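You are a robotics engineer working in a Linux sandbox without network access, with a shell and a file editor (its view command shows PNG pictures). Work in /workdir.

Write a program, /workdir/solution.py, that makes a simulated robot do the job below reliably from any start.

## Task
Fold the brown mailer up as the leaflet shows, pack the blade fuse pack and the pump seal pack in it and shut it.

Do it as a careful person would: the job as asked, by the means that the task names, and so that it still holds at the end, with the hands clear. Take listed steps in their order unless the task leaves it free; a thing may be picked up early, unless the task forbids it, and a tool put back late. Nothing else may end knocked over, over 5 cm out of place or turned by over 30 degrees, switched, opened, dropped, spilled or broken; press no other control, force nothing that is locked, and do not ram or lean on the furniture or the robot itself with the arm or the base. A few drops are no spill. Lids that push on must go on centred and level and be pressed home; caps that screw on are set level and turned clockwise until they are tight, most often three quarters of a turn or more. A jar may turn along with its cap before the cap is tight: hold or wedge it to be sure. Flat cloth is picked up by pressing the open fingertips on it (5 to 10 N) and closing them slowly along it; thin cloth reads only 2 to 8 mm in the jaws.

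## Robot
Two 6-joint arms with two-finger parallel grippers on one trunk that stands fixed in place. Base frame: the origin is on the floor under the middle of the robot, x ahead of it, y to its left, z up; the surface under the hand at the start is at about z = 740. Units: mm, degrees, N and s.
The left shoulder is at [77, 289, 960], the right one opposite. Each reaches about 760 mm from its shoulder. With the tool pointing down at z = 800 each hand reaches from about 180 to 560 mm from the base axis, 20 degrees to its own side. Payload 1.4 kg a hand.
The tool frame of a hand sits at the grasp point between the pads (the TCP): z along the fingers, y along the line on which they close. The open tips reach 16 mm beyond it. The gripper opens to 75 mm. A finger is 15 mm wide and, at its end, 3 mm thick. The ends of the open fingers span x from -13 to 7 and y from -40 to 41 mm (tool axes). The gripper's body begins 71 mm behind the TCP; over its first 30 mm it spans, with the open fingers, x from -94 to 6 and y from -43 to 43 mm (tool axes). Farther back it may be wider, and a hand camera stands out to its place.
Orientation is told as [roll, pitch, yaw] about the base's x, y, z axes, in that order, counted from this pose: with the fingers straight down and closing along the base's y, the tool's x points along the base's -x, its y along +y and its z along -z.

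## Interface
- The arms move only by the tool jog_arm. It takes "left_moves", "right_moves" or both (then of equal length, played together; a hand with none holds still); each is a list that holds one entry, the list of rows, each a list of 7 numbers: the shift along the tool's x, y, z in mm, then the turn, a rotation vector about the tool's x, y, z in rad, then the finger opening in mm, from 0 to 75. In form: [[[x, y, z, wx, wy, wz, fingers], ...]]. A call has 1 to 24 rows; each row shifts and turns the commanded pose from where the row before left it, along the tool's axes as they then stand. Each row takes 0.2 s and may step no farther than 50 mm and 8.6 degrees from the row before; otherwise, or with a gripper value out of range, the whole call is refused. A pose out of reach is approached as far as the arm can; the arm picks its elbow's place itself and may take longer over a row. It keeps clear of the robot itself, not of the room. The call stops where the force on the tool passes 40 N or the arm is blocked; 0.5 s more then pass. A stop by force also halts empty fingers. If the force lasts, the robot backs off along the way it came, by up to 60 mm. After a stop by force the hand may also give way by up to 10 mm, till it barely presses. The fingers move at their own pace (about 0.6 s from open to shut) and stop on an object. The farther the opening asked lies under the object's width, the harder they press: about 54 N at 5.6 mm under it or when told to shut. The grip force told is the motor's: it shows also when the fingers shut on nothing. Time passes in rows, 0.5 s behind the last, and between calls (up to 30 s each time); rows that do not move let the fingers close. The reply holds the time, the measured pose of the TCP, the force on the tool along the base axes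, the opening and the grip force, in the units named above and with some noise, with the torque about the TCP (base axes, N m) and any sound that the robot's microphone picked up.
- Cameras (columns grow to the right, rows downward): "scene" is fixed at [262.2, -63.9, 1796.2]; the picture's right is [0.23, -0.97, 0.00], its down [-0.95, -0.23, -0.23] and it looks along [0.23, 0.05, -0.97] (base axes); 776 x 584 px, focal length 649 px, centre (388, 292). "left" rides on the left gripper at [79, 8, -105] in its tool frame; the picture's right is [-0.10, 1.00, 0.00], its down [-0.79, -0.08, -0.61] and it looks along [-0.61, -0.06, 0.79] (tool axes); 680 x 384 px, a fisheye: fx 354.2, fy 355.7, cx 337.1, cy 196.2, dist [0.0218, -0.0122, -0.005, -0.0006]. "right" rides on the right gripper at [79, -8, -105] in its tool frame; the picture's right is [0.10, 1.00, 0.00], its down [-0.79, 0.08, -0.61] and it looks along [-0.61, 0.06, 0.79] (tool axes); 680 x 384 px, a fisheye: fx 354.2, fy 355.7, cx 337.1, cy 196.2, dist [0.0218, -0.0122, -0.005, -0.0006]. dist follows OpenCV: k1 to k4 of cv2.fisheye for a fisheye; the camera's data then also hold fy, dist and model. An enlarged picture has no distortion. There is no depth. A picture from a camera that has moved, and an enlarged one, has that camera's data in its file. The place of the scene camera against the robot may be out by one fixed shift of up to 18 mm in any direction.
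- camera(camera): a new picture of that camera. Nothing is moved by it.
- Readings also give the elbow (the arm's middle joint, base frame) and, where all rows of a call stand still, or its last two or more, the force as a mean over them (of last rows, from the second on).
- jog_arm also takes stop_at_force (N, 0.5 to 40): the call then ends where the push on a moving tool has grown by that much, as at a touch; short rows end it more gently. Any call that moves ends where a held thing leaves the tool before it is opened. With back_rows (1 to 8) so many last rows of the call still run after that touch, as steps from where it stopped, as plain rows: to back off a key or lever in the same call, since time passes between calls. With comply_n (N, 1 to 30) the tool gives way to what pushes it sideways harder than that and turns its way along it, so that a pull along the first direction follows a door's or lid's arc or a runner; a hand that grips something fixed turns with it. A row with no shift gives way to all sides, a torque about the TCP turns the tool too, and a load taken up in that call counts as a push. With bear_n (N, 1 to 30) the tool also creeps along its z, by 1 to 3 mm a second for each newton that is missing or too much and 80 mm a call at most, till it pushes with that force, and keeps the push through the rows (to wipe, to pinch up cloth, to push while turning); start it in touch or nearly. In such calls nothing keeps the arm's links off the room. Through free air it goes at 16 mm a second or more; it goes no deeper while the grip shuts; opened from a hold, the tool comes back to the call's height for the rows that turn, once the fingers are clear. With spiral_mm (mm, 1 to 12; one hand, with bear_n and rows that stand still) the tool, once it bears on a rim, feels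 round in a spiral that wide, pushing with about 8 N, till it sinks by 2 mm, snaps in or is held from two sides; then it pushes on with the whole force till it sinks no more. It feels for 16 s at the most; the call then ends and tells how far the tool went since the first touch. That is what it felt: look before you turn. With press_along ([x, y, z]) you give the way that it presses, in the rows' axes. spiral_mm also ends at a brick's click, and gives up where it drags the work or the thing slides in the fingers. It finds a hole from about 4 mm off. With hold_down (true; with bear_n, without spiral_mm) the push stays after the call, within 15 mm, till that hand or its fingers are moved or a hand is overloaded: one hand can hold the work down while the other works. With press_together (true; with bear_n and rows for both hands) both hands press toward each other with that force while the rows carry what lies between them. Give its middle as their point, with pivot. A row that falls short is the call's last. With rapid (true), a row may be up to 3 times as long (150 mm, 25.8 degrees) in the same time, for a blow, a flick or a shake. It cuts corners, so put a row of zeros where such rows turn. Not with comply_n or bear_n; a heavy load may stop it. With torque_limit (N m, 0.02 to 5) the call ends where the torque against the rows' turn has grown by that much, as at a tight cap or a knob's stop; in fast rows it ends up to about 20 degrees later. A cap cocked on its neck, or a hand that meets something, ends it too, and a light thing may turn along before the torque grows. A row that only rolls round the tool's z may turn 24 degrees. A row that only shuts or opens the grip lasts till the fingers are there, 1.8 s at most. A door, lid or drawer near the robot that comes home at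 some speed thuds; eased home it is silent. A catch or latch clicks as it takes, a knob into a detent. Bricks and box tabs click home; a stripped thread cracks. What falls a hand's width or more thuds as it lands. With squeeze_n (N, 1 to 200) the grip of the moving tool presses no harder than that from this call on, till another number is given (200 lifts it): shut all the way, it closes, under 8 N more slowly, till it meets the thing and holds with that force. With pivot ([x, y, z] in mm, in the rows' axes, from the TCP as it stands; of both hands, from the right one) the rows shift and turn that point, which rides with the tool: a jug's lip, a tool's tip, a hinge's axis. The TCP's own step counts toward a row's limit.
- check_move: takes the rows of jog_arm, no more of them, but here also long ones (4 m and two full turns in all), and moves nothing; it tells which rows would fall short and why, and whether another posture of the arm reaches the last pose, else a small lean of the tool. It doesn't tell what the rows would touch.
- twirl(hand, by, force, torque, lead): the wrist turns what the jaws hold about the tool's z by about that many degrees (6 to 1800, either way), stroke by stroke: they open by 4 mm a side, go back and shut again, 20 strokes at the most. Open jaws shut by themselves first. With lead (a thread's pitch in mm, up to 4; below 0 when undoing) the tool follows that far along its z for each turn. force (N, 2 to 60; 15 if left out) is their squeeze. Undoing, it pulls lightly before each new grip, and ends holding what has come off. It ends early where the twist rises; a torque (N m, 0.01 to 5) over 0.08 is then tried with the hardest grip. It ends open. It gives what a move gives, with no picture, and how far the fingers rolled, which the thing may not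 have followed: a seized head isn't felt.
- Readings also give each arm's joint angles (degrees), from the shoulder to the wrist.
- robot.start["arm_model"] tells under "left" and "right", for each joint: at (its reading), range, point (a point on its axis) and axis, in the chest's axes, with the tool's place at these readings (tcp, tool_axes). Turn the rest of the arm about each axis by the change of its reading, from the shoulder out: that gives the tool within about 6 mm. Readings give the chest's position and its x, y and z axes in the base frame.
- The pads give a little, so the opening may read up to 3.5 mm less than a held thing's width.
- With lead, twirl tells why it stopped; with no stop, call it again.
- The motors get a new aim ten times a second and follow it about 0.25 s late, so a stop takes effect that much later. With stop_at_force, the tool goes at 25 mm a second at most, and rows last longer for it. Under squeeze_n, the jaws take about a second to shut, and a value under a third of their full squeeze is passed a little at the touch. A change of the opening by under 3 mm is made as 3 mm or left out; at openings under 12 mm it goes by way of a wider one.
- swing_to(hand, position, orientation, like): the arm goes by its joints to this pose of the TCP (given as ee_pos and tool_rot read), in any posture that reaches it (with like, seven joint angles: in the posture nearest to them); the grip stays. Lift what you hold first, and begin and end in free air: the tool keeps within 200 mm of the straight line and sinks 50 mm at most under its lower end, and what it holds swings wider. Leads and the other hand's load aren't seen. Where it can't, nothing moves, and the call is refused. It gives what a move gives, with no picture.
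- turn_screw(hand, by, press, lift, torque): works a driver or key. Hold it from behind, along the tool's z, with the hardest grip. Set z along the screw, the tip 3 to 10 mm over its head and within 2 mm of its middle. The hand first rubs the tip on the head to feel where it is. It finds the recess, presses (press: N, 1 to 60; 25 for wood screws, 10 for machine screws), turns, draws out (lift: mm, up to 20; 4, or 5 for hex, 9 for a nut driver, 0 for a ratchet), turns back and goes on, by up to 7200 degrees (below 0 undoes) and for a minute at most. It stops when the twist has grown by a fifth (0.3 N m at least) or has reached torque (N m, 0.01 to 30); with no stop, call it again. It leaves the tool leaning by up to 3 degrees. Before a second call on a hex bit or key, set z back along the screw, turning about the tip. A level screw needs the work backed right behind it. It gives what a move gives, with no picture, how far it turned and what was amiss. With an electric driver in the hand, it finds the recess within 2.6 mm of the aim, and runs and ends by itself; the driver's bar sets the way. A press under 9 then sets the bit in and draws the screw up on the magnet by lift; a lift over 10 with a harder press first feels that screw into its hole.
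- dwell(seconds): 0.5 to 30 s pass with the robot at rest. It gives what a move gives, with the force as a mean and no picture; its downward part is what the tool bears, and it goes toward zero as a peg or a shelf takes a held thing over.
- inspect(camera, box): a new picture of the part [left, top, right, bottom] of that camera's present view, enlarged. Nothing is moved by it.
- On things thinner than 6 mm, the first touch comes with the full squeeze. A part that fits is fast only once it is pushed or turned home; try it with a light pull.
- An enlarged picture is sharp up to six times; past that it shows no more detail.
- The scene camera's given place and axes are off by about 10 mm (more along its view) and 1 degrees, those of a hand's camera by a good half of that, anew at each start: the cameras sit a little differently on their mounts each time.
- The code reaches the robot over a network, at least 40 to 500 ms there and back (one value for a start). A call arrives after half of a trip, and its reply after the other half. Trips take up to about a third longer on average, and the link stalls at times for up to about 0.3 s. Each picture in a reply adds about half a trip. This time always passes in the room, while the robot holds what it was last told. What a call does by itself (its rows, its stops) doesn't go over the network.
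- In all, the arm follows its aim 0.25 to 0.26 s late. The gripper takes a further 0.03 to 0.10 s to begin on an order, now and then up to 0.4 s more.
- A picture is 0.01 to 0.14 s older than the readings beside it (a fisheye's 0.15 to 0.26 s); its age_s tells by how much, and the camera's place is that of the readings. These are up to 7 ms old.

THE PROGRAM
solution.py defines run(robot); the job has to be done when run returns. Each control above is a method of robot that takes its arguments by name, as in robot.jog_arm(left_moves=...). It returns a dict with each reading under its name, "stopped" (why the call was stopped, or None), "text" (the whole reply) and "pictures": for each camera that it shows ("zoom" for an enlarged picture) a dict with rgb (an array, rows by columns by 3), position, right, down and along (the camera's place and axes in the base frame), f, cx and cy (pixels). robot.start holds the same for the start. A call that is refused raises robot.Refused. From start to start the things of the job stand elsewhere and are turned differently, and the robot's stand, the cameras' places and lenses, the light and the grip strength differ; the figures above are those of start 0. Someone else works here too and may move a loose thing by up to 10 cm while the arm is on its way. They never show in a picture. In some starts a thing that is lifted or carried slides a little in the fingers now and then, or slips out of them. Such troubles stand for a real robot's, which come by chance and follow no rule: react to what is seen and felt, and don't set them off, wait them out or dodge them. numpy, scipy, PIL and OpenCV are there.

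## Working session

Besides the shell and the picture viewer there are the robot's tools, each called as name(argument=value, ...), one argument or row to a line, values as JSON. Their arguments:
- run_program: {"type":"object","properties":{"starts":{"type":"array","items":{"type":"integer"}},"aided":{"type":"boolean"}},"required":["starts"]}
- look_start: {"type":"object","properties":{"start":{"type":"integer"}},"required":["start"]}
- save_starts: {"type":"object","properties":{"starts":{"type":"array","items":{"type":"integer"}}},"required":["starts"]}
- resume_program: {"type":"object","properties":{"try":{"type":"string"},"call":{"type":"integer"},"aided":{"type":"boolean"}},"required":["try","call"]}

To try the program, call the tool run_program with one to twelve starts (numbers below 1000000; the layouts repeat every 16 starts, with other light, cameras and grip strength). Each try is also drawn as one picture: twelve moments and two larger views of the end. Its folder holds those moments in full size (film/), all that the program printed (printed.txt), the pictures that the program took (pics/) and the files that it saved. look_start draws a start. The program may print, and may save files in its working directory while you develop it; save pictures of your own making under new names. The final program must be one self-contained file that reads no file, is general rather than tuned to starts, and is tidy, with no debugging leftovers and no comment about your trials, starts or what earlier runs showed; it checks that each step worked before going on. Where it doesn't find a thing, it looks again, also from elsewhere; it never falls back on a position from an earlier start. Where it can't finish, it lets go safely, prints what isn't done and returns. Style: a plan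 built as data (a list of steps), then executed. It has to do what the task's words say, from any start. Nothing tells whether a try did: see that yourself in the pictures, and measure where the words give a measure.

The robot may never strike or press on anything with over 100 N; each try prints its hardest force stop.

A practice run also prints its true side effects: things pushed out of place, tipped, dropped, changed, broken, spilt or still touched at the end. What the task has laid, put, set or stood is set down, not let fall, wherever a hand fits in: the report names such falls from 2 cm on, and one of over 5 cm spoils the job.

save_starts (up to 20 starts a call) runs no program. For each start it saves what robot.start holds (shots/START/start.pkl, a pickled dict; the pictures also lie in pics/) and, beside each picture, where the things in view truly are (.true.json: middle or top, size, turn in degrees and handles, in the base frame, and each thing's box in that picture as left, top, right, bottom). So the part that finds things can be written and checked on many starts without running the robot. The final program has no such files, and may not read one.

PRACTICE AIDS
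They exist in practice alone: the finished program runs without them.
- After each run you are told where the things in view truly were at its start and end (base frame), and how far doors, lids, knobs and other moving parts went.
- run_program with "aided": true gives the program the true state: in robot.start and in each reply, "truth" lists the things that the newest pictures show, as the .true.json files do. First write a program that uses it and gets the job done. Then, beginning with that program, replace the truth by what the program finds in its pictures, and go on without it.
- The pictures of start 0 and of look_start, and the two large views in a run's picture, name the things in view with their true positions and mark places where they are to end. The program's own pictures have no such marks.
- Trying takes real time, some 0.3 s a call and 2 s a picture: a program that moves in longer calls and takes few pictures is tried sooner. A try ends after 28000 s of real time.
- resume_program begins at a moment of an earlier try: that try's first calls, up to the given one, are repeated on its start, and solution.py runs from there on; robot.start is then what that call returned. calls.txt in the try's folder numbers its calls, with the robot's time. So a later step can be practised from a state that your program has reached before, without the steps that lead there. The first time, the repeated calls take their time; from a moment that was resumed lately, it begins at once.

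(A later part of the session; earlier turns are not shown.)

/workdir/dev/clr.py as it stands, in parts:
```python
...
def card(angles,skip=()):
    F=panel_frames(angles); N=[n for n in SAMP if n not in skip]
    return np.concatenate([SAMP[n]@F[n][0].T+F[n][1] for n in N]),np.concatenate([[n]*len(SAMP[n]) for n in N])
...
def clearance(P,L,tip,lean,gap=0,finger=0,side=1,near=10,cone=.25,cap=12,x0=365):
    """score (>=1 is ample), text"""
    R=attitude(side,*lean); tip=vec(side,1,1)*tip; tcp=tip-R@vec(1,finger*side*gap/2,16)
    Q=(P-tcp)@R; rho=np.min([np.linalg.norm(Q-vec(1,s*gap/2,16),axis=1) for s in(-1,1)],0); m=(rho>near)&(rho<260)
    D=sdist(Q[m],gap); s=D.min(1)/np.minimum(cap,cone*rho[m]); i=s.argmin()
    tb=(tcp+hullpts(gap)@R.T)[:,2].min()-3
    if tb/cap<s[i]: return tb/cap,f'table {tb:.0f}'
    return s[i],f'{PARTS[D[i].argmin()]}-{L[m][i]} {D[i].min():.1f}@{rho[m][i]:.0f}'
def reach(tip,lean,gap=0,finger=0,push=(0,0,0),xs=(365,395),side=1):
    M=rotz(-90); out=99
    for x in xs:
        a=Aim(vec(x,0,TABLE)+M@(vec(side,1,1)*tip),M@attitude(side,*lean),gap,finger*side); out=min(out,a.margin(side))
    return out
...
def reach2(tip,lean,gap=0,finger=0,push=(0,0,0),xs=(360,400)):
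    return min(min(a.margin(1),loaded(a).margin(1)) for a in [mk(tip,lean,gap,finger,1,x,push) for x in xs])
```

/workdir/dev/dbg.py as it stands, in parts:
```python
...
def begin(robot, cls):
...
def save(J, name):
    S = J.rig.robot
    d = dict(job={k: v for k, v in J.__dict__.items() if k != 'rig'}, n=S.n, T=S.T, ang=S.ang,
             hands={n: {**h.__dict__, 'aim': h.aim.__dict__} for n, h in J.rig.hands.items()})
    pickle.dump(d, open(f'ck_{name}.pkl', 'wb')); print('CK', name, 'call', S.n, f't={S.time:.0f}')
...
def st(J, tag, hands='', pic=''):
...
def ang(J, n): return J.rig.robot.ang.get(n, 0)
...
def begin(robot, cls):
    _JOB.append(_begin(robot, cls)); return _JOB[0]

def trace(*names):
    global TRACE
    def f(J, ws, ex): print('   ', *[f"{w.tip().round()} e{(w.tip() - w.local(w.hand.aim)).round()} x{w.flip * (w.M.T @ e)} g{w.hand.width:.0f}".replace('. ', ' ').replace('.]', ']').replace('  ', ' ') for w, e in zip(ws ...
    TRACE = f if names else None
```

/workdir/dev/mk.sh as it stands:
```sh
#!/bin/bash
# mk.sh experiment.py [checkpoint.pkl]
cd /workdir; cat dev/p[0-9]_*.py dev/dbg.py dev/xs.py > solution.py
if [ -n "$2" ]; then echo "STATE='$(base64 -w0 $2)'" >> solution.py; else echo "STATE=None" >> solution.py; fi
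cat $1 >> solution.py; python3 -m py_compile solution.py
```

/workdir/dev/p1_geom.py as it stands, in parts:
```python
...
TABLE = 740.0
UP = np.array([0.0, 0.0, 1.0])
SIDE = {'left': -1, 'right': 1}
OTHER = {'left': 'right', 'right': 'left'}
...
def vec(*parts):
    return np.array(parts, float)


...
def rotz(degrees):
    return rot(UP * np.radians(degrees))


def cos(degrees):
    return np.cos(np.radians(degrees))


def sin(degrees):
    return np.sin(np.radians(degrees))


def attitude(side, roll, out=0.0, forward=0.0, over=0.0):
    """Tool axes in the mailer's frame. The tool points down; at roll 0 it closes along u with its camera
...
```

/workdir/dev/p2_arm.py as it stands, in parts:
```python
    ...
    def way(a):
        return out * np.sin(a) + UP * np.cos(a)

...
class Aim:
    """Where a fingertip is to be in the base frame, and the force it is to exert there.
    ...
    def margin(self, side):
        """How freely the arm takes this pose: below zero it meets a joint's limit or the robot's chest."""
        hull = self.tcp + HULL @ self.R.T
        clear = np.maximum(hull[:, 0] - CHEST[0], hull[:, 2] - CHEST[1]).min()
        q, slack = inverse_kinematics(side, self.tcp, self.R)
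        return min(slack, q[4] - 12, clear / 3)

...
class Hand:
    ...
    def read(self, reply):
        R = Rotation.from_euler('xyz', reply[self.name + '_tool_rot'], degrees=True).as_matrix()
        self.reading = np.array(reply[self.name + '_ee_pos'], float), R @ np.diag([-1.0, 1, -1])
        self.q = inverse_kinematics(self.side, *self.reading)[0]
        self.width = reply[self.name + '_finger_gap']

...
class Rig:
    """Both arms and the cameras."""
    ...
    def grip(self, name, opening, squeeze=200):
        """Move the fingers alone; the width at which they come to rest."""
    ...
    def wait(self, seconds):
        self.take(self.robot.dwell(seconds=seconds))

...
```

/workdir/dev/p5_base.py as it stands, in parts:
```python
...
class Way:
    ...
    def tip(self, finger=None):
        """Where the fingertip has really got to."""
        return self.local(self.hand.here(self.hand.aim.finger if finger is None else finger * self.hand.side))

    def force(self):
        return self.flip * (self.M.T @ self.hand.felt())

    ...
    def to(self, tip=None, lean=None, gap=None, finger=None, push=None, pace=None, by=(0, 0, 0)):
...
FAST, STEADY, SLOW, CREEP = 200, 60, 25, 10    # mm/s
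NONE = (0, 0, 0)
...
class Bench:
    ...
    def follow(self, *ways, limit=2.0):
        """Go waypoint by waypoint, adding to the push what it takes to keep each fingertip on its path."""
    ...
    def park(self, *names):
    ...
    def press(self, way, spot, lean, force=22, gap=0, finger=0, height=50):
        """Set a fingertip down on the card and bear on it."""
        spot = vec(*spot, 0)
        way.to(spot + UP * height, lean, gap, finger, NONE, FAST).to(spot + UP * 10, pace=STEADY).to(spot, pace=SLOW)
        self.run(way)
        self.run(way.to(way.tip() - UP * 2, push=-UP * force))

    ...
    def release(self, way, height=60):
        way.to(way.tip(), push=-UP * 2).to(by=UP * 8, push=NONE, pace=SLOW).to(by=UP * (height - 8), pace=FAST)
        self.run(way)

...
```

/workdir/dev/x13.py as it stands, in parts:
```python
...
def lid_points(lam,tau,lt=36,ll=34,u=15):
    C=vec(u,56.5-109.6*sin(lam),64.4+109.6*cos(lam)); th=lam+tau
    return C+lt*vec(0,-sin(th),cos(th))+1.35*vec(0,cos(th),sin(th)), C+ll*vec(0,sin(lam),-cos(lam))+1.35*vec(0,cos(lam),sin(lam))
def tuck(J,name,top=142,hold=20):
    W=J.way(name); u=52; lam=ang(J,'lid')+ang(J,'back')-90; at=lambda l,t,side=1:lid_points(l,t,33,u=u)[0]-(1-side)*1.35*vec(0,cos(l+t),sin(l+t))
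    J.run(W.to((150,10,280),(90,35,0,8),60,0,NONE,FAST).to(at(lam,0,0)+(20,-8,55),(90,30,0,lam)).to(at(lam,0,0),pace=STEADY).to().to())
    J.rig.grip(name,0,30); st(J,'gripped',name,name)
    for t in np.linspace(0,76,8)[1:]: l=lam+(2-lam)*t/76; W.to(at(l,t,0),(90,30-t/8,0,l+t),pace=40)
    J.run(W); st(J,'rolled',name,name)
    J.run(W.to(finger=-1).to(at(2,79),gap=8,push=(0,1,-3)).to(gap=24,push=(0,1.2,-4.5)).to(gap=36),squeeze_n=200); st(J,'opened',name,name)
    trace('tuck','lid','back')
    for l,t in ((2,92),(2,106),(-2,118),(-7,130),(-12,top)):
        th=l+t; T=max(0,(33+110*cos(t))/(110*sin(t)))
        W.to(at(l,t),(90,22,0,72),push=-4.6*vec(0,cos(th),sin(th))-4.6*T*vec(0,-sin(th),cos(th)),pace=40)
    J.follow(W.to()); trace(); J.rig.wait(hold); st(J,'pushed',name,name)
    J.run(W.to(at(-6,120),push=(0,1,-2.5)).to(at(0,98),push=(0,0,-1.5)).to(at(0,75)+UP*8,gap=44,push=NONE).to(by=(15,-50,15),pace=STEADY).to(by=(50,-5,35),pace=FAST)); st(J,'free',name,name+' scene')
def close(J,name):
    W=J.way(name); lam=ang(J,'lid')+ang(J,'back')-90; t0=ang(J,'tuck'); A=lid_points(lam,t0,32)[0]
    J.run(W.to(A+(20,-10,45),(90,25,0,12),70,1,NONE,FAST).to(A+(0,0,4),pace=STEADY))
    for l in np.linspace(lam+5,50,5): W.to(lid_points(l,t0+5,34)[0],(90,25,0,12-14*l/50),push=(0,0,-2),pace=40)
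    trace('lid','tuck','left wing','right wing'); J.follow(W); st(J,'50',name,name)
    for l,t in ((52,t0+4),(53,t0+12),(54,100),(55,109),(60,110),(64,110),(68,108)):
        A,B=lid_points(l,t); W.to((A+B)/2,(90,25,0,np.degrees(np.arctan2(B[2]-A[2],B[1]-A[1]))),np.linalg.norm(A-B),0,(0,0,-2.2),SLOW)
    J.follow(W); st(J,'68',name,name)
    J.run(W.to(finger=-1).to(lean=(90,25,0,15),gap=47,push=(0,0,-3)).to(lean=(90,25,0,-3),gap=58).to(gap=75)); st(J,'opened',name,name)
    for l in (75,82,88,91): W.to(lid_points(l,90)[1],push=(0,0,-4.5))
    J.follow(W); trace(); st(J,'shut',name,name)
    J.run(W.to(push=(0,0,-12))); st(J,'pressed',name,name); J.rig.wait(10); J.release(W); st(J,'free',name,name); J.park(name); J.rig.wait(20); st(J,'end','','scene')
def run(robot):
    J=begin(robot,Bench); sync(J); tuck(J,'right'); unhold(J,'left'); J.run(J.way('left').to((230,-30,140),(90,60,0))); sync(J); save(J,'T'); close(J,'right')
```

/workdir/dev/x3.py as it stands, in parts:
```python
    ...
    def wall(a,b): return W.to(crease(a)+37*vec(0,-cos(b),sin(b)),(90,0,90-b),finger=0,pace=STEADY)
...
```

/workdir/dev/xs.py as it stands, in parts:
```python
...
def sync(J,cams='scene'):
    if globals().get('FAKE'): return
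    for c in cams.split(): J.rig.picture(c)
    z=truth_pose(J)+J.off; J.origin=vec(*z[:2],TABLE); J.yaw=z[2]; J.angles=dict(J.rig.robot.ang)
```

resume_program(
  try="052_start14",
  call=458,
  aided=true,
)

```text
start 14: the program ran to its end; ended at 1083 s after 50 calls; force stops 0; side effects: none; picture: runs/054_start14/film.png
truly, at the start (base frame, mm): brown mailer middle [311.0, -129.0, 741.0], turned -95.0 degrees; blade fuse pack middle [353.0, 301.0, 749.0], turned 80.0 degrees; brown mailer inside top [315.0, -129.0, 743.0], turned -95.0 degrees; pump seal pack middle [346.0, -446.0, 749.0], turned -57.0 degrees; brown mailer right wall top middle [297.0, -293.0, 741.0], turned to 0.0 degrees (shut 90.0, open 0.0); brown mailer right outer wall middle [300.0, -258.0, 741.0], turned to -0.0 degrees (shut 90.0, open 0.0); brown mailer right inner wall middle [295.0, -327.0, 741.0], turned to 0.0 degrees (shut 90.0, open 0.0); brown mailer right front ear middle [215.0, -241.0, 741.0], turned to -0.0 degrees (shut 90.0, open 0.0); brown mailer right back ear middle [387.0, -255.0, 741.0], turned to 0.0 degrees (shut 90.0, open 0.0); brown mailer front wall middle [224.0, -121.0, 741.0], turned to 0.0 degrees (shut 90.0, open 0.0); brown mailer back wall middle [399.0, -136.0, 741.0], turned to -0.0 degrees (shut 90.0, open 0.0); brown mailer right lid wing middle [476.0, -253.0, 741.0], turned to 0.0 degrees (shut 90.0, open 0.0); brown mailer lid middle [485.0, -143.0, 741.0], turned to -0.0 degrees (shut 90.0, open 0.0); brown mailer left front ear middle [235.0, -2.0, 741.0], turned to -0.0 degrees (shut 90.0, open 0.0); brown mailer left outer wall middle [322.0, 1.0, 741.0], turned to -0.0 degrees (shut 90.0, open 0.0);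 brown mailer left back ear middle [407.0, -16.0, 741.0], turned to 0.0 degrees (shut 90.0, open 0.0)
truly, at the end (base frame, mm): brown mailer middle [399.0, 3.0, 741.0], turned -90.0 degrees; blade fuse pack middle [391.0, 53.0, 752.0], turned 4.0 degrees; pump seal pack middle [388.0, -39.0, 752.0], turned 0.0 degrees; brown mailer left wall top middle [399.0, 98.0, 804.0], turned to 93.7 degrees (shut 90.0, open 0.0); brown mailer left lid wing middle [396.0, 88.0, 817.0], turned to 95.7 degrees (shut 90.0, open 0.0); brown mailer left outer wall middle [399.0, 101.0, 773.0], turned to 89.6 degrees (shut 90.0, open 0.0); brown mailer left inner wall middle [399.0, 94.0, 773.0], turned to 85.6 degrees (shut 90.0, open 0.0); brown mailer tuck flap middle [336.0, 3.0, 865.0], turned to 37.4 degrees (shut 90.0, open 0.0); brown mailer lid middle [409.0, 3.0, 836.0], turned to 54.4 degrees (shut 90.0, open 0.0); brown mailer front wall middle [343.0, 3.0, 773.0], turned to 91.0 degrees (shut 90.0, open 0.0); brown mailer back wall middle [455.0, 3.0, 773.0], turned to 91.2 degrees (shut 90.0, open 0.0); brown mailer right lid wing middle [395.0, -84.0, 817.0], turned to 90.3 degrees (shut 90.0, open 0.0); brown mailer right wall top middle [399.0, -92.0, 805.0], turned to 89.8 degrees (shut 90.0, open 0.0); brown mailer right inner wall middle [399.0, -89.0, 774.0], turned to 89.6 degrees (shut 90.0, open 0.0); brown mailer right outer wall middle [399.0, -96.0, 773.0], turned to 89.6 degrees (shut 90.0, open 0.0)
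truly, parts that move: brown mailer right wall top turns from 90 (shut) to 0 (open) degrees: 0 at the start, 0 to 89.8 on the way, 89.8 at the end; brown mailer right outer wall turns from 90 (shut) to 0 (open) degrees: -0 at the start, -0 to 89.6 on the way, 89.6 at the end; brown mailer right inner wall turns from 90 (shut) to 0 (open) degrees: 0 at the start, 0 to 89.6 on the way, 89.6 at the end; brown mailer right front ear turns from 90 (shut) to 0 (open) degrees: -0 at the start, -0 to 89.5 on the way, 89.5 at the end; brown mailer right back ear turns from 90 (shut) to 0 (open) degrees: 0 at the start, 0 to 0 on the way, 0 at the end; brown mailer front wall turns from 90 (shut) to 0 (open) degrees: 0 at the start, 0 to 91.2 on the way, 91 at the end; brown mailer back wall turns from 90 (shut) to 0 (open) degrees: -0 at the start, -0 to 91.2 on the way, 91.2 at the end; brown mailer right lid wing turns from 90 (shut) to 0 (open) degrees: 0 at the start, 0 to 90.3 on the way, 90.3 at the end
#462 gripped | F=90 B=90 lid=6 eFL=90 wL=96 oL=90 tL=94 iL=86 wR=90 oR=90 tR=90 iR=90 | M 380 4 -89 | r[ 52.3  44.2 204.4] e[ 0.3 -0.6 -2.2] f[ 0.5 -0.4  1.2] g2
#464 rolled | B=88 tk=73 eBL=90 | M 380 5 -89 | r[ 54.5  19.8 178.6] e[ 2.5 -0.6 -2.2] f[-0.4  0.4  0.3] g2
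#466 opened | lid=11 tk=68 | M 380 5 -89 | r[ 54.3  19.1 174.9] e[ 2.3 -1.2 -5.5] f[-0.6  2.3 -4.1] g37
    [ 53 22 178] e[1 3 5] x[-0.1 -0.3 -0.5] g37 | 61 11 90
    [ 53 23 174] e[1 2 9] x[-0.2 -0.4 -1.3] g37 | 66 10 90
    [ 52 36 175] e[ 0 6 14] x[-0.1 -0.7 -1.9] g37 | 72 6 88
    [ 52 49 174] e[ 0 7 17] x[-0.1 -0.7 -1.9] g37 | 80 1 87
#472 pushed | lid=0 tk=81 | M 381 5 -89 | r[ 51.9  49.1 173.9] e[-0.1  7.7 17.5] f[-1.4  1.5 -8.3] g37
#475 free | B=90 lid=7 tk=47 eFR=90 | M 381 5 -89 | r[118.2 -30.1 248.1] e[ 1.2 -0.1  6.3] f[-0.5  1.2 -0.4] g43
CK T call 478 t=1011
    [ 16  2 185] e[ 1 -1 -2] x[-0.1 0.1 0.2] g70 | 15 55 96 90
    [ 16 -12 177] e[1 5 0] x[-0.2 -0.4 0.2] g69 | 21 60 96 90
    [ 16 -32 163] e[ 1 2 -0] x[-0.3 -0.5 0.2] g70 | 31 60 96 90
    [ 16 -49 145] e[ 1 0 -2] x[-0.4 -0.5 0.4] g70 | 41 60 96 90
    [ 15 -63 128] e[-0 -2 -1] x[-0.3 -0.3 0.5] g70 | 50 58 96 90
#485 50 | lid=50 tk=58 | M 381 5 -89 | r[ 14.7 -63.2 127.7] e[-0.3 -2.2 -1.4] f[ 0.3 -0.3  0.2] g70
    [ 15 -31 120] e[0 3 1] x[-0 -0.2 -0.1] g65 | 51 56 96 90
    [ 15 -37 113] e[ 0 -3 -2] x[-0 0 0] g65 | 57 50 96 90
    [ 18 -39 97] e[ 3 -12 -7] x[-0.3 1.1 0.6] g48 | 69 55 96 90
    [ 16 -26 100] e[ 1 -2 -1] x[-0.4 1.3 0.8] g43 | 68 56 96 90
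    [ 16 -29 92] e[ 1 -2 -1] x[-0.5 1.4 0.9] g43 | 72 56 96 90
    [ 15 -29 86] e[ 0 -0 -2] x[-0.5 1.5 1 ] g43 | 75 56 96 90
    [ 15 -30 81] e[-0 1 -1] x[-0.5 1.4 1.1] g43 | 78 56 96 90
#493 68 | lid=78 tk=56 | M 408 10 -85 | r[ 14.9 -30.   81.2] e[-0.1  1.  -0.7] f[-0.3  0.8 -0.7] g43
#495 opened | lid=76 tk=47 | M 406 8 -88 | r[15.7 -5.9 90.8] e[ 0.7  7.1 -3.2] f[ 0.5 -1.8 -0.2] g75
    [ 19 -17 78] e[ 4 -1 -7] x[-0.4 0.1 0.6] g75 | 83 47 96 90
    [ 19 -17 73] e[ 4 1 -3] x[-0.8 0  0.9] g75 | 86 45 96 90
    [ 19 -17 71] e[4 2 3] x[-1.1 -0.2 0.6] g75 | 87 37 96 90
    [ 19 -17 71] e[4 2 7] x[-1.5 -0.3 0.1] g75 | 87 36 96 90
#500 shut | lid=87 tk=35 | M 399 3 -90 | r[ 18.9 -17.1  71. ] e[3.9 2.  6.6] f[-3.5  1.1 -8.7] g75
#502 pressed | tk=31 | M 399 3 -90 | r[ 20.  -19.   68.6] e[5.  0.1 4.2] f[ -1.9   1.1 -15.4] g75
#505 free | lid=54 tk=37 | M 399 3 -90 | r[ 15.9 -11.9 134.8] e[-4.3  7.2  6.6] f[-0.  -0.3 -1.7] g75
#508 end |  | M 399 3 -90 |
```

```bash
cd /workdir; python3 - <<'E'
s=open('dev/x13.py').read()
old=s[s.index('def tuck('):s.index('def close(')]
new='''def tuck(J,name,top=140,hold=20):
    W=J.way(name); u=52; L=42; lam=ang(J,'lid')+ang(J,'back')-90; at=lambda l,t,side=1:lid_points(l,t,L,u=u)[0]-(1-side)*1.35*vec(0,cos(l+t),sin(l+t))
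    def push(l,t,N=4.0): th=l+t; return -N*vec(0,cos(th),sin(th))-N*max(0,(L+110*cos(t))/(110*sin(t))-.1)*vec(0,-sin(th),cos(th))
    J.run(W.to((150,10,280),(90,35,0,8),60,0,NONE,FAST).to(at(lam,0,0)+(20,-8,45),(90,30,0,lam)).to(at(lam,0,0),pace=STEADY).to().to())
    J.rig.grip(name,0); st(J,'gripped',name,name)
    for t in np.linspace(0,76,8)[1:]: l=lam+(2-lam)*t/76; W.to(at(l,t,0),(90,30-t/8,0,l+t),pace=40)
    J.run(W); J.run(W.to(at(2,79,0),push=push(2,79))); st(J,'rolled',name,name)
    J.run(W.to(finger=-1).to(at(2,82),(90,22,0,74),gap=8,push=push(2,82)).to(at(2,86),(90,22,0,68),gap=20).to(gap=32)); st(J,'opened',name,name)
    trace('tuck','lid','back')
    for l,t in ((2,96),(1,107),(-3,118),(-9,129),(-14,top)): W.to(at(l,t),(90,22,0,70),push=push(l,t),pace=40)
    J.follow(W.to()); trace(); J.rig.wait(hold); st(J,'pushed',name,name)
    J.run(W.to(at(-6,120),push=(0,1,-2.5)).to(at(0,98),push=(0,0,-1.5)).to(at(0,75)+UP*8,gap=44,push=NONE).to(by=(15,-50,15),pace=STEADY).to(by=(50,-5,35),pace=FAST)); st(J,'free',name,name+' scene')
'''
s=s.replace(old,new).replace("save(J,'T'); close(J,'right')","save(J,'T')\n    if ang(J,'tuck')>62: close(J,'right')")
open('dev/x13.py','w').write(s)
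E
dev/mk.sh dev/x13.py runs/052_start14/ck_G.pkl; python3 dev/fake.py 14 | grep -E '!!|Error|Trace'
```

```text
(no output)
```

resume_program(
  try="052_start14",
  call=458,
  aided=true,
)

```text
start 14: the program ran to its end; ended at 1009 s after 20 calls; force stops 0; side effects: none; picture: runs/055_start14/film.png
truly, at the start (base frame, mm): brown mailer middle [311.0, -129.0, 741.0], turned -95.0 degrees; blade fuse pack middle [353.0, 301.0, 749.0], turned 80.0 degrees; brown mailer inside top [315.0, -129.0, 743.0], turned -95.0 degrees; pump seal pack middle [346.0, -446.0, 749.0], turned -57.0 degrees; brown mailer right wall top middle [297.0, -293.0, 741.0], turned to 0.0 degrees (shut 90.0, open 0.0); brown mailer right outer wall middle [300.0, -258.0, 741.0], turned to -0.0 degrees (shut 90.0, open 0.0); brown mailer right inner wall middle [295.0, -327.0, 741.0], turned to 0.0 degrees (shut 90.0, open 0.0); brown mailer right front ear middle [215.0, -241.0, 741.0], turned to -0.0 degrees (shut 90.0, open 0.0); brown mailer right back ear middle [387.0, -255.0, 741.0], turned to 0.0 degrees (shut 90.0, open 0.0); brown mailer front wall middle [224.0, -121.0, 741.0], turned to 0.0 degrees (shut 90.0, open 0.0); brown mailer back wall middle [399.0, -136.0, 741.0], turned to -0.0 degrees (shut 90.0, open 0.0); brown mailer right lid wing middle [476.0, -253.0, 741.0], turned to 0.0 degrees (shut 90.0, open 0.0); brown mailer lid middle [485.0, -143.0, 741.0], turned to -0.0 degrees (shut 90.0, open 0.0); brown mailer left front ear middle [235.0, -2.0, 741.0], turned to -0.0 degrees (shut 90.0, open 0.0); brown mailer left outer wall middle [322.0, 1.0, 741.0], turned to -0.0 degrees (shut 90.0, open 0.0); brown mailer left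 back ear middle [407.0, -16.0, 741.0], turned to 0.0 degrees (shut 90.0, open 0.0)
truly, at the end (base frame, mm): brown mailer middle [380.0, 6.0, 741.0], turned -89.0 degrees; blade fuse pack middle [373.0, 53.0, 752.0], turned 6.0 degrees; brown mailer inside top [384.0, 6.0, 743.0], turned -89.0 degrees; pump seal pack middle [372.0, -36.0, 752.0], turned 1.0 degrees; brown mailer right lid wing middle [408.0, -81.0, 856.0], turned to 90.3 degrees (shut 90.0, open 0.0); brown mailer tuck flap middle [399.0, 6.0, 929.0], turned to 47.0 degrees (shut 90.0, open 0.0); brown mailer left lid wing middle [405.0, 91.0, 856.0], turned to 95.7 degrees (shut 90.0, open 0.0); brown mailer left wall top middle [378.0, 101.0, 804.0], turned to 93.7 degrees (shut 90.0, open 0.0); brown mailer right wall top middle [382.0, -89.0, 805.0], turned to 89.8 degrees (shut 90.0, open 0.0); brown mailer left outer wall middle [378.0, 104.0, 773.0], turned to 89.6 degrees (shut 90.0, open 0.0); brown mailer left inner wall middle [378.0, 97.0, 773.0], turned to 85.6 degrees (shut 90.0, open 0.0); brown mailer lid middle [429.0, 7.0, 859.0], turned to 7.4 degrees (shut 90.0, open 0.0); brown mailer right outer wall middle [382.0, -93.0, 773.0], turned to 89.6 degrees (shut 90.0, open 0.0); brown mailer right inner wall middle [382.0, -86.0, 774.0], turned to 89.6 degrees (shut 90.0, open 0.0); brown mailer front wall middle [324.0, 5.0, 773.0], turned to 90.1 degrees (shut 90.0, open 0.0); brown mailer back wall middle [437.0, 7.0, 773.0], turned to 90.2 degrees (shut 90.0, open 0.0)
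truly, parts that move: brown mailer right wall top turns from 90 (shut) to 0 (open) degrees: 0 at the start, 0 to 89.8 on the way, 89.8 at the end; brown mailer right outer wall turns from 90 (shut) to 0 (open) degrees: -0 at the start, -0 to 89.6 on the way, 89.6 at the end; brown mailer right inner wall turns from 90 (shut) to 0 (open) degrees: 0 at the start, 0 to 89.6 on the way, 89.6 at the end; brown mailer right front ear turns from 90 (shut) to 0 (open) degrees: -0 at the start, -0 to 89.5 on the way, 89.5 at the end; brown mailer right back ear turns from 90 (shut) to 0 (open) degrees: 0 at the start, 0 to 0 on the way, 0 at the end; brown mailer front wall turns from 90 (shut) to 0 (open) degrees: 0 at the start, 0 to 90.2 on the way, 90.1 at the end; brown mailer back wall turns from 90 (shut) to 0 (open) degrees: -0 at the start, -0 to 90.2 on the way, 90.2 at the end; brown mailer right lid wing turns from 90 (shut) to 0 (open) degrees: 0 at the start, 0 to 90.3 on the way, 90.3 at the end
#462 gripped | F=90 B=90 lid=5 eFL=90 wL=96 oL=90 tL=94 iL=86 wR=90 oR=90 tR=90 iR=90 | M 380 4 -89 | r[ 52.   44.4 213.5] e[-0.   0.3 -1.9] f[ 0.4 -0.4  1.1] g2
#465 rolled | B=88 tk=74 eBL=90 | M 380 5 -89 | r[ 53.5  10.3 179. ] e[ 1.5 -0.9 -1.5] f[-0.4  2.1 -5. ] g2
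#467 opened | lid=11 tk=60 | M 380 5 -89 | r[ 53.1  12.1 179.1] e[1.1 1.4 2.3] f[-0.1  0.7 -5.1] g32
    [ 53 13 177] e[1 3 7] x[-0.1 -0.2 -0.6] g32 | 64 11 90
    [ 53 16 175] e[ 1 2 12] x[-0.2 -0.4 -1.8] g32 | 70 10 89
    [ 53 31 176] e[ 1 7 19] x[-0.1 -0.6 -1.9] g33 | 76 4 88
#472 pushed | lid=4 tk=81 | M 380 5 -89 | r[ 52.5  31.9 174.7] e[ 0.5  8.3 17.4] f[-1.6  0.7 -8.3] g32
#475 free | B=90 lid=7 tk=47 eFR=90 | M 380 5 -89 | r[116.7 -37.3 258. ] e[-0.3  1.4 13.8] f[-0.6  2.1 -2.4] g44
CK T call 478 t=1009
```

```bash
cd /workdir
cat > /tmp/c2.py <<'E'
exec(open('/workdir/dev/clr.py').read())
def mg(x,y,tip,lean):
    M=rotz(-90); return Aim(vec(x,y,TABLE)+M@vec(*tip),M@attitude(1,*lean),0).margin(1)
for x,y in ((400,0),(400,100),(450,0),(450,80),(500,0),(500,60),(540,0)):
  for o in (-15,0,15,30):
    print(x,y,o,[round(mg(x,y,(45,70-40*sin(ov),172+40*cos(ov)),(90,o,0,ov))) for ov in (60,80,90,100,110,120)],'start',[round(mg(x,y,(45,45,235),(90,oo,0,6))) for oo in (30,45,55)] if o==30 else '')
E
python3 /tmp/c2.py
```

```text
400 0 -15 [31, 17, 11, -28, -47, -55] start 
400 0 0 [40, 24, 2, -24, -42, -52] start 
400 0 15 [41, 21, -6, -27, -43, -52] start 
400 0 30 [35, 12, -12, -31, -44, -52] start [24, 39, 29]
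400 100 -15 [14, 12, 8, -20, -34, -33] start 
400 100 0 [38, 24, 18, -11, -28, -37] start 
400 100 15 [41, 22, 10, -12, -27, -36] start 
400 100 30 [39, 23, 3, -14, -27, -36] start [3, 25, 37]
450 0 -15 [34, 22, 16, -16, -34, -43] start 
450 0 0 [46, 35, 7, -16, -32, -42] start 
450 0 15 [44, 24, 0, -19, -34, -42] start 
450 0 30 [44, 16, -5, -22, -35, -43] start [5, 20, 28]
450 80 -15 [16, 17, 14, -8, -24, -26] start 
450 80 0 [43, 32, 19, -5, -22, -30] start 
450 80 15 [44, 34, 11, -8, -22, -31] start 
450 80 30 [46, 25, 5, -11, -23, -31] start [-10, 9, 23]
500 0 -15 [37, 26, 21, -5, -22, -30] start 
500 0 0 [52, 38, 13, -8, -23, -32] start 
500 0 15 [47, 28, 7, -11, -25, -33] start 
500 0 30 [44, 22, 2, -14, -26, -34] start [-15, -1, 8]
500 60 -15 [14, 22, 20, 2, -14, -16] start 
500 60 0 [43, 38, 21, 0, -15, -23] start 
500 60 15 [51, 35, 14, -4, -17, -25] start 
500 60 30 [47, 27, 9, -6, -18, -26] start [-25, -8, 3]
540 0 -15 [26, 29, 27, 3, -13, -19] start 
540 0 0 [51, 37, 18, -1, -15, -23] start 
540 0 15 [46, 32, 12, -5, -17, -25] start 
540 0 30 [42, 26, 8, -7, -18, -26] start [-32, -19, -10]
```

```bash
cd /workdir; ls runs/*/ck_*.pkl | tr '\n' ' '; grep -h '^CK' runs/02[5-9]*/printed.txt; grep -l 'CK cal' runs/*/printed.txt | xargs grep -H 'CK cal'
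```

```text
runs/010_start12/ck_cal.pkl runs/013_start12/ck_F.pkl runs/016_start12/ck_ear.pkl runs/021_start12/ck_F.pkl runs/022_start14/ck_cal.pkl runs/022_start5/ck_cal.pkl runs/022_start9/ck_cal.pkl runs/024_start14/ck_A.pkl runs/024_start14/ck_cal.pkl runs/024_start9/ck_A.pkl runs/024_start9/ck_cal.pkl runs/026_start14/ck_A.pkl runs/027_start14/ck_B40.pkl runs/028_start14/ck_A.pkl runs/029_start14/ck_B.pkl runs/029_start14/ck_F.pkl runs/030_start14/ck_E.pkl runs/031_start14/ck_E.pkl runs/032_start14/ck_E.pkl runs/033_start14/ck_E.pkl runs/034_start14/ck_E.pkl runs/034_start14/ck_S.pkl runs/034_start14/ck_U.pkl runs/035_start14/ck_S.pkl runs/035_start14/ck_U.pkl runs/036_start14/ck_S.pkl runs/038_start14/ck_S.pkl runs/040_start14/ck_S.pkl runs/041_start14/ck_R.pkl runs/041_start14/ck_S.pkl runs/042_start14/ck_S.pkl runs/043_start14/ck_D.pkl runs/043_start14/ck_S.pkl runs/044_start14/ck_S.pkl runs/045_start14/ck_S.pkl runs/046_start14/ck_P.pkl runs/046_start14/ck_W.pkl runs/048_start14/ck_Dleft.pkl runs/048_start14/ck_P.pkl runs/048_start14/ck_W.pkl runs/049_start14/ck_G.pkl runs/049_start14/ck_T.pkl runs/050_start14/ck_G.pkl runs/050_start14/ck_T.pkl runs/051_start14/ck_G.pkl runs/051_start14/ck_G1.pkl runs/052_start14/ck_G.pkl runs/053_start14/ck_T.pkl runs/054_start14/ck_T.pkl runs/055_start14/ck_T.pkl CK A call 105 t=240
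CK B40 call 114 t=241
CK A call 105 t=235
CK B call 118 t=284
CK F call 129 t=325
runs/022_start14/printed.txt:CK cal call 73 t=151
runs/022_start5/printed.txt:CK cal call 74 t=156
runs/022_start9/printed.txt:CK cal call 73 t=142
runs/024_start14/printed.txt:CK cal call 75 t=165
runs/024_start9/printed.txt:CK cal call 75 t=154
```

```bash
cd /workdir; cat > dev/x14.py <<'E'
def run(robot):
    J=begin(robot,Bench); J.run(J.way('right').to((200,0,120),(0,20,0),0,0,NONE,FAST)); J.press(J.way('left'),(150,0),(90,43,0),30,gap=64)
    for lean,d in (((0,0,12),(-1,0,0)),((0,30,12),(-1,0,0)),((0,30,12),(1,0,0)),((90,30,12),(-1,0,0))):
        W=J.way('right'); J.press(W,(120,0),lean,6); p=W.tip(); out=[]
        for f in (2,3,4,5,6,7,8):
            J.run(W.to(push=f*vec(*d)-6*UP)); out.append(f'{f}:{(W.tip()-p)@d:.0f}/{W.force()@d:.1f}/{W.force()[2]:.0f}')
        print(lean,d,*out); J.run(W.to(W.tip(),push=-6*UP)); J.release(W,30)
    st(J,'end','','scene')
E
dev/mk.sh dev/x14.py runs/024_start14/ck_cal.pkl; python3 dev/fake.py 14 | grep -E '!!|Error|Trace'
```

```text
(no output)
```

resume_program(
  try="024_start14",
  call=75,
  aided=true,
)

```text
start 14: the program ran to its end; ended at 237 s after 48 calls; force stops 0; side effects: spares box left side is still touched; picture: runs/056_start14/film.png
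truly, at the start (base frame, mm): brown mailer middle [311.0, -129.0, 741.0], turned -95.0 degrees; blade fuse pack middle [353.0, 301.0, 749.0], turned 80.0 degrees; brown mailer inside top [315.0, -129.0, 743.0], turned -95.0 degrees; pump seal pack middle [346.0, -446.0, 749.0], turned -57.0 degrees; brown mailer right wall top middle [297.0, -293.0, 741.0], turned to 0.0 degrees (shut 90.0, open 0.0); brown mailer right outer wall middle [300.0, -258.0, 741.0], turned to -0.0 degrees (shut 90.0, open 0.0); brown mailer right inner wall middle [295.0, -327.0, 741.0], turned to 0.0 degrees (shut 90.0, open 0.0); brown mailer right front ear middle [215.0, -241.0, 741.0], turned to -0.0 degrees (shut 90.0, open 0.0); brown mailer right back ear middle [387.0, -255.0, 741.0], turned to 0.0 degrees (shut 90.0, open 0.0); brown mailer front wall middle [224.0, -121.0, 741.0], turned to 0.0 degrees (shut 90.0, open 0.0); brown mailer back wall middle [399.0, -136.0, 741.0], turned to -0.0 degrees (shut 90.0, open 0.0); brown mailer right lid wing middle [476.0, -253.0, 741.0], turned to 0.0 degrees (shut 90.0, open 0.0); brown mailer lid middle [485.0, -143.0, 741.0], turned to -0.0 degrees (shut 90.0, open 0.0); brown mailer left front ear middle [235.0, -2.0, 741.0], turned to -0.0 degrees (shut 90.0, open 0.0); brown mailer left outer wall middle [322.0, 1.0, 741.0], turned to -0.0 degrees (shut 90.0, open 0.0); brown mailer left back ear middle [407.0, -16.0, 741.0], turned to 0.0 degrees (shut 90.0, open 0.0)
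truly, at the end (base frame, mm): brown mailer middle [362.0, -21.0, 742.0], turned -91.0 degrees; blade fuse pack middle [353.0, 301.0, 749.0], turned 80.0 degrees; brown mailer inside top [366.0, -21.0, 743.0], turned -91.0 degrees; pump seal pack middle [346.0, -446.0, 749.0], turned -57.0 degrees; brown mailer left wall top middle [366.0, 144.0, 741.0], turned to 0.5 degrees (shut 90.0, open 0.0); brown mailer left outer wall middle [365.0, 109.0, 741.0], turned to -0.1 degrees (shut 90.0, open 0.0); brown mailer left inner wall middle [366.0, 178.0, 742.0], turned to -0.0 degrees (shut 90.0, open 0.0); brown mailer right outer wall middle [359.0, -151.0, 742.0], turned to -0.0 degrees (shut 90.0, open 0.0); brown mailer right wall top middle [358.0, -186.0, 742.0], turned to 0.1 degrees (shut 90.0, open 0.0); brown mailer left front ear middle [278.0, 101.0, 742.0], turned to 0.0 degrees (shut 90.0, open 0.0); brown mailer right front ear middle [272.0, -139.0, 742.0], turned to 0.0 degrees (shut 90.0, open 0.0); brown mailer left back ear middle [451.0, 97.0, 742.0], turned to 0.0 degrees (shut 90.0, open 0.0); brown mailer right inner wall middle [357.0, -220.0, 742.0], turned to -0.0 degrees (shut 90.0, open 0.0); brown mailer right back ear middle [445.0, -143.0, 742.0], turned to 0.0 degrees (shut 90.0, open 0.0); brown mailer front wall middle [274.0, -19.0, 742.0], turned to 0.1 degrees (shut 90.0, open 0.0); brown mailer back wall middle [450.0, -23.0, 742.0], turned to -0.0 degrees (shut 90.0, open 0.0)
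truly, parts that move: brown mailer right wall top turns from 90 (shut) to 0 (open) degrees: 0 at the start, 0 to 0.1 on the way, 0.1 at the end; brown mailer right outer wall turns from 90 (shut) to 0 (open) degrees: -0 at the start, -0 to -0 on the way, -0 at the end; brown mailer right inner wall turns from 90 (shut) to 0 (open) degrees: 0 at the start, 0 to 0 on the way, -0 at the end; brown mailer right front ear turns from 90 (shut) to 0 (open) degrees: -0 at the start, -0 to -0 on the way, 0 at the end; brown mailer right back ear turns from 90 (shut) to 0 (open) degrees: 0 at the start, 0 to 0 on the way, 0 at the end; brown mailer front wall turns from 90 (shut) to 0 (open) degrees: 0 at the start, 0 to 0.1 on the way, 0.1 at the end; brown mailer back wall turns from 90 (shut) to 0 (open) degrees: -0 at the start, -0 to -0 on the way, -0 at the end; brown mailer right lid wing turns from 90 (shut) to 0 (open) degrees: 0 at the start, 0 to 0 on the way, 0 at the end
(0, 0, 12) (-1, 0, 0) 2:1/2.3/-8 3:3/2.8/-7 4:3/3.9/-8 5:4/4.6/-7 6:4/5.5/-7 7:4/6.5/-7 8:5/7.5/-7
(0, 30, 12) (-1, 0, 0) 2:0/3.7/-8 3:1/3.9/-7 4:1/5.1/-7 5:2/5.6/-7 6:2/6.4/-7 7:8/4.0/-3 8:14/2.0/-0
(0, 30, 12) (1, 0, 0) 2:1/0.2/-8 3:2/1.0/-8 4:2/1.9/-8 5:3/2.2/-9 6:3/2.9/-10 7:3/3.3/-10 8:4/4.4/-10
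(90, 30, 12) (-1, 0, 0) 2:1/3.2/-9 3:1/3.8/-8 4:1/4.7/-7 5:2/5.7/-8 6:2/7.1/-10 7:3/7.6/-8 8:21/0.7/4
#123 end |  | M 362 -21 -91 |
```

```bash
cd /workdir
python3 - <<'E'
s=open('dev/x13.py').read()
s=s[:s.index('def close(')]
s+='''def tuck_force(lam,tau,lt,Mt,Ml):
    th=lam+tau; N=Mt/lt; T=(N*(lt+109.6*cos(tau))-Ml)/(109.6*sin(tau))
    return -N*vec(0,cos(th),sin(th))-T*vec(0,-sin(th),cos(th))
def close(J,name):
    H=J.way(OTHER[name]); J.run(H.to((170,90,110),(90,45,-25),0,0,NONE,FAST).to((10,85,40)).to((-10,76,6),pace=STEADY).to((-10,61,3),pace=SLOW).to(by=(0,0,-5),pace=CREEP))
    J.run(H.to(H.tip()-UP*2,push=-UP*12)); st(J,'stop',OTHER[name]); sync(J)
    W=J.way(name); lam=ang(J,'lid')+ang(J,'back')-90; t0=ang(J,'tuck'); L=40; A=lid_points(lam,t0,L,u=10)[0]
    J.run(W.to(A+(20,-10,45),(90,25,0,15),70,1,NONE,FAST).to(A+(0,0,4),pace=STEADY))
    for l in np.linspace(lam+8,44,4): W.to(lid_points(l,t0+11,L,u=10)[0],(90,25,0,15-8*l/50),push=(0,0,-2),pace=40)
    trace('lid','tuck'); J.follow(W); st(J,'44',name,name)
    for l,t in ((46,t0+22),(48,t0+34),(50,95),(52,104),(54,111),(60,111),(64,110),(68,109)):
        A,B=lid_points(l,t,L,u=10); clear=np.clip((108-t)*.5,0,20)
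        W.to(A,(90,25,0,max(7,np.degrees(np.arctan2(B[2]-A[2],B[1]-A[1])))),min(70,np.linalg.norm(A-B)+clear),1,tuck_force(l,t,L,160,150),SLOW)
    J.follow(W); st(J,'68',name,name)
    J.run(W.to(finger=-1).to(lean=(90,25,0,15),gap=49,push=(0,0,-3)).to(lean=(90,25,0,-3),gap=60).to(gap=75)); st(J,'opened',name,name)
    for l in (75,82,88,91): W.to(lid_points(l,90,u=10)[1],push=(0,0,-4.5))
    J.follow(W); trace(); st(J,'shut',name,name)
    J.run(W.to(push=(0,0,-12))); st(J,'pressed',name,name); J.rig.wait(10); J.release(W); st(J,'free',name,name); J.park(name)
    J.run(H.to(H.tip(),push=-UP*2).to(by=(0,6,6),push=NONE,pace=SLOW).to(by=(40,25,80),pace=FAST)); J.park(OTHER[name]); J.rig.wait(20); st(J,'end','','scene')
def run(robot):
    J=begin(robot,Bench); sync(J); close(J,'right')
'''
open('dev/x15.py','w').write(s)
E
dev/mk.sh dev/x15.py runs/055_start14/ck_T.pkl; python3 dev/fake.py 14 | grep -E '!!|Error|Trace'
```

```text
  !! close:850 left ik -13  wp0 q=[  4.1  64.6  42.2 100.7  44.6 -97.1]
  !! close:850 left table -5 wp4 cam
  !! close:851 left table -7 wp0 cam
  !! close:864 left table -7 wp0 cam
  !! close:864 left ik -2  wp2 q=[ 20.   71.5  33.4  85.7  39.3 -74.5]
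  !! close:864 left ik -15  wp0 q=[ 20.   73.7  13.8 103.1  39.3 -74.5]
```

```bash
cd /workdir; cat > /tmp/c3.py <<'E'
exec(open('/workdir/dev/clr.py').read())
base={'front':90,'back':90,'tuck':50}
for n in SIDE: base.update({n+' front ear':90,n+' back ear':90,n+' outer':90,n+' top':90,n+' inner':90,n+' wing':92})
for lam in (5,35):
  P,L=card({**base,'lid':lam}); k=P[:,2]>3; P,L=P[k],L[k]; out=[]
  for r in range(-75,136,15):
    for o in range(0,61,10):
      for f in range(-40,1,8):
        m=min(reach2((0,62,0),(r,o,f),push=(0,0,-12),xs=(365,400)),reach((40,80,70),(r,o,f),xs=(365,400)))
        if m>6:
            c=clearance(P,L,vec(0,61.5,0),(r,o,f),cone=.15); out.append((round(min(c[0],m/12),2),r,o,f,c[1],round(m)))
  print(lam,*sorted(out)[::-1][:6],sep='\n')
E
python3 /tmp/c3.py
```

```text
5
(np.float64(-0.02), 15, 50, -8, 'finger-back -0.0@19', 15)
(np.float64(-0.2), 0, 50, -8, 'finger-back -0.5@15', 15)
(np.float64(-0.31), -15, 40, -8, 'cam-right wing -3.7@161', 11)
(np.float64(-0.39), 30, 40, -8, 'body-lid -4.7@83', 9)
(np.float64(-0.44), 30, 50, -8, 'body-lid -5.3@91', 16)
(np.float64(-0.44), 15, 60, -8, 'table -5', 18)
35
(np.float64(-0.02), 15, 50, -8, 'finger-back -0.0@19', 15)
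(np.float64(-0.25), 0, 50, -8, 'cam-right wing -3.0@140', 15)
(np.float64(-0.37), 30, 40, -8, 'finger-back -3.8@67', 9)
(np.float64(-0.39), 30, 50, -8, 'finger-back -3.7@64', 16)
(np.float64(-0.4), -15, 40, -8, 'stalk-lid -4.7@154', 11)
(np.float64(-0.44), 15, 60, -8, 'table -5', 18)
```

```bash
cd /workdir; python3 - <<'E'
s=open('dev/x15.py').read()
s=s.replace("H.to((170,90,110),(90,45,-25),0,0,NONE,FAST).to((10,85,40)).to((-10,76,6),pace=STEADY).to((-10,61,3),pace=SLOW)","H.to((200,60,110),(12,48,0),0,0,NONE,FAST).to((130,84,50),(12,48,-8)).to((50,78,20)).to((32,76,6),pace=STEADY).to((32,65,3),pace=SLOW)")
s=s.replace("u=10","u=-28").replace("by=(40,25,80)","by=(90,15,40)")
open('dev/x15.py','w').write(s)
E
dev/mk.sh dev/x15.py runs/055_start14/ck_T.pkl; python3 dev/fake.py 14 | grep -E '!!|Error|Trace'
```

```text
(no output)
```

resume_program(
  try="055_start14",
  call=478,
  aided=true,
)

```text
start 14: the program ran to its end; ended at 1094 s after 37 calls; force stops 0; side effects: none; picture: runs/057_start14/film.png
truly, at the start (base frame, mm): brown mailer middle [311.0, -129.0, 741.0], turned -95.0 degrees; blade fuse pack middle [353.0, 301.0, 749.0], turned 80.0 degrees; brown mailer inside top [315.0, -129.0, 743.0], turned -95.0 degrees; pump seal pack middle [346.0, -446.0, 749.0], turned -57.0 degrees; brown mailer right wall top middle [297.0, -293.0, 741.0], turned to 0.0 degrees (shut 90.0, open 0.0); brown mailer right outer wall middle [300.0, -258.0, 741.0], turned to -0.0 degrees (shut 90.0, open 0.0); brown mailer right inner wall middle [295.0, -327.0, 741.0], turned to 0.0 degrees (shut 90.0, open 0.0); brown mailer right front ear middle [215.0, -241.0, 741.0], turned to -0.0 degrees (shut 90.0, open 0.0); brown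 mailer right back ear middle [387.0, -255.0, 741.0], turned to 0.0 degrees (shut 90.0, open 0.0); brown mailer front wall middle [224.0, -121.0, 741.0], turned to 0.0 degrees (shut 90.0, open 0.0); brown mailer back wall middle [399.0, -136.0, 741.0], turned to -0.0 degrees (shut 90.0, open 0.0); brown mailer right lid wing middle [476.0, -253.0, 741.0], turned to 0.0 degrees (shut 90.0, open 0.0); brown mailer lid middle [485.0, -143.0, 741.0], turned to -0.0 degrees (shut 90.0, open 0.0); brown mailer left front ear middle [235.0, -2.0, 741.0], turned to -0.0 degrees (shut 90.0, open 0.0); brown mailer left outer wall middle [322.0, 1.0, 741.0], turned to -0.0 degrees (shut 90.0, open 0.0); brown mailer left back ear middle [407.0, -16.0, 741.0], turned to 0.0 degrees (shut 90.0, open 0.0)
truly, at the end (base frame, mm): brown mailer middle [376.0, 7.0, 741.0], turned -92.0 degrees; blade fuse pack middle [375.0, 53.0, 752.0], turned 2.0 degrees; pump seal pack middle [369.0, -37.0, 752.0], turned -1.0 degrees; brown mailer left wall top middle [380.0, 102.0, 804.0], turned to 93.7 degrees (shut 90.0, open 0.0); brown mailer right wall top middle [372.0, -89.0, 805.0], turned to 89.7 degrees (shut 90.0, open 0.0); brown mailer left lid wing middle [376.0, 91.0, 817.0], turned to 95.7 degrees (shut 90.0, open 0.0); brown mailer right lid wing middle [369.0, -80.0, 817.0], turned to 90.3 degrees (shut 90.0, open 0.0); brown mailer left outer wall middle [380.0, 105.0, 773.0], turned to 89.6 degrees (shut 90.0, open 0.0); brown mailer right outer wall middle [372.0, -92.0, 773.0], turned to 89.6 degrees (shut 90.0, open 0.0); brown mailer left inner wall middle [380.0, 98.0, 773.0], turned to 85.7 degrees (shut 90.0, open 0.0); brown mailer right inner wall middle [372.0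, -85.0, 774.0], turned to 89.6 degrees (shut 90.0, open 0.0); brown mailer tuck flap middle [313.0, 9.0, 863.0], turned to 42.2 degrees (shut 90.0, open 0.0)
truly, parts that move: brown mailer right wall top turns from 90 (shut) to 0 (open) degrees: 0 at the start, 0 to 89.8 on the way, 89.7 at the end; brown mailer right outer wall turns from 90 (shut) to 0 (open) degrees: -0 at the start, -0 to 89.6 on the way, 89.6 at the end; brown mailer right inner wall turns from 90 (shut) to 0 (open) degrees: 0 at the start, 0 to 89.6 on the way, 89.6 at the end; brown mailer right front ear turns from 90 (shut) to 0 (open) degrees: -0 at the start, -0 to 89.5 on the way, 89.5 at the end; brown mailer right back ear turns from 90 (shut) to 0 (open) degrees: 0 at the start, 0 to 0 on the way, 0 at the end; brown mailer front wall turns from 90 (shut) to 0 (open) degrees: 0 at the start, 0 to 91.2 on the way, 91 at the end; brown mailer back wall turns from 90 (shut) to 0 (open) degrees: -0 at the start, -0 to 91.2 on the way, 91.2 at the end; brown mailer right lid wing turns from 90 (shut) to 0 (open) degrees: 0 at the start, 0 to 90.3 on the way, 90.3 at the end
#482 stop | F=90 B=90 lid=7 tk=47 eFL=90 wL=96 oL=90 tL=94 iL=86 wR=90 oR=90 iR=90 | M 380 6 -89 | l[34.6 67.  -2. ] e[ 1.8 -0.2 -2.1] f[ -0.5   0.2 -11.7] g0
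    [-26 -10 182] e[ 2 1 -0] x[-0.2 -0.1 0 ] g70 | 18 60
    [-26 -27 170] e[ 2 3 -0] x[-0.3 -0.4 0.1] g70 | 26 61
    [-27 -45 152] e[ 1 1 -2] x[-0.4 -0.5 0.2] g70 | 37 61
    [-27 -60 135] e[ 1 -1 -2] x[-0.5 -0.4 0.4] g70 | 46 61
#489 44 | lid=46 tk=61 tR=90 | M 380 6 -89 | r[-27.3 -59.9 134.6] e[ 0.7 -0.9 -1.7] f[-0.1 -0.6 -0.6] g70
    [-26 -53 125] e[ 2 6 -0] x[-0.1 -0.6 0 ] g70 | 46 74
    [-26 -55 113] e[ 2 2 -1] x[-0.3 -0.7 0.1] g70 | 51 79
    [-25 -57 102] e[ 3 -5 -1] x[-0.5 -0.2 0.2] g59 | 57 80
    [-26 -55 93] e[ 2 -8 -3] x[-0.7 0.5 0.4] g51 | 62 84
    [-27 -50 89] e[ 1 -6 -2] x[-0.8 1  0.6] g42 | 64 95
    [-27 -51 80] e[ 1 -5 -0] x[-0.9 1.4 0.6] g46 | 69 93
    [-29 -52 76] e[-1 -4 3] x[-0.9 1.8 0.3] g46 | 71 92
    [-34 -52 73] e[-6 -4 7] x[-0.3 2 -0.3] g46 | 72 90
#498 68 | lid=72 tk=90 eFR=90 | M 382 12 -94 | r[-34.1 -52.5  72.7] e[-6.1 -3.9  7.1] f[-2.5  9.1 -4.2] g46
#500 opened | lid=70 tk=52 | M 380 8 -92 | r[-28.7  -6.7  92.6] e[-0.7  6.4 -1.4] f[ 0.9 -1.6 -0.5] g75
    [-27 -14 80] e[ 1 2 -5] x[-0.1 -0.2 0.5] g75 | 79 52
    [-27 -15 74] e[ 1 3 -3] x[-0.2 -0.5 0.7] g75 | 85 52
    [-27 -15 72] e[1 4 3] x[-0.3 -0.8 0.4] g75 | 86 45
    [-27 -15 71] e[1 4 6] x[-0.4 -1.2 -0.2] g75 | 86 43
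#505 shut | lid=86 tk=42 | M 377 6 -92 | r[-27.3 -15.2  70.8] e[0.7 3.9 6.3] f[-2.1  0.  -7.9] g75
#507 pressed | tk=40 | M 377 6 -92 | r[-25.2 -16.9  68.2] e[2.8 2.2 3.8] f[ -1.5   0.8 -14.6] g75
#510 free | lid=54 tk=42 | M 376 7 -92 | r[-29.2 -10.  133.9] e[-4.   6.7  5.9] f[ 0.4 -0.7 -0.6] g75
#515 end |  | M 376 7 -92 |
```

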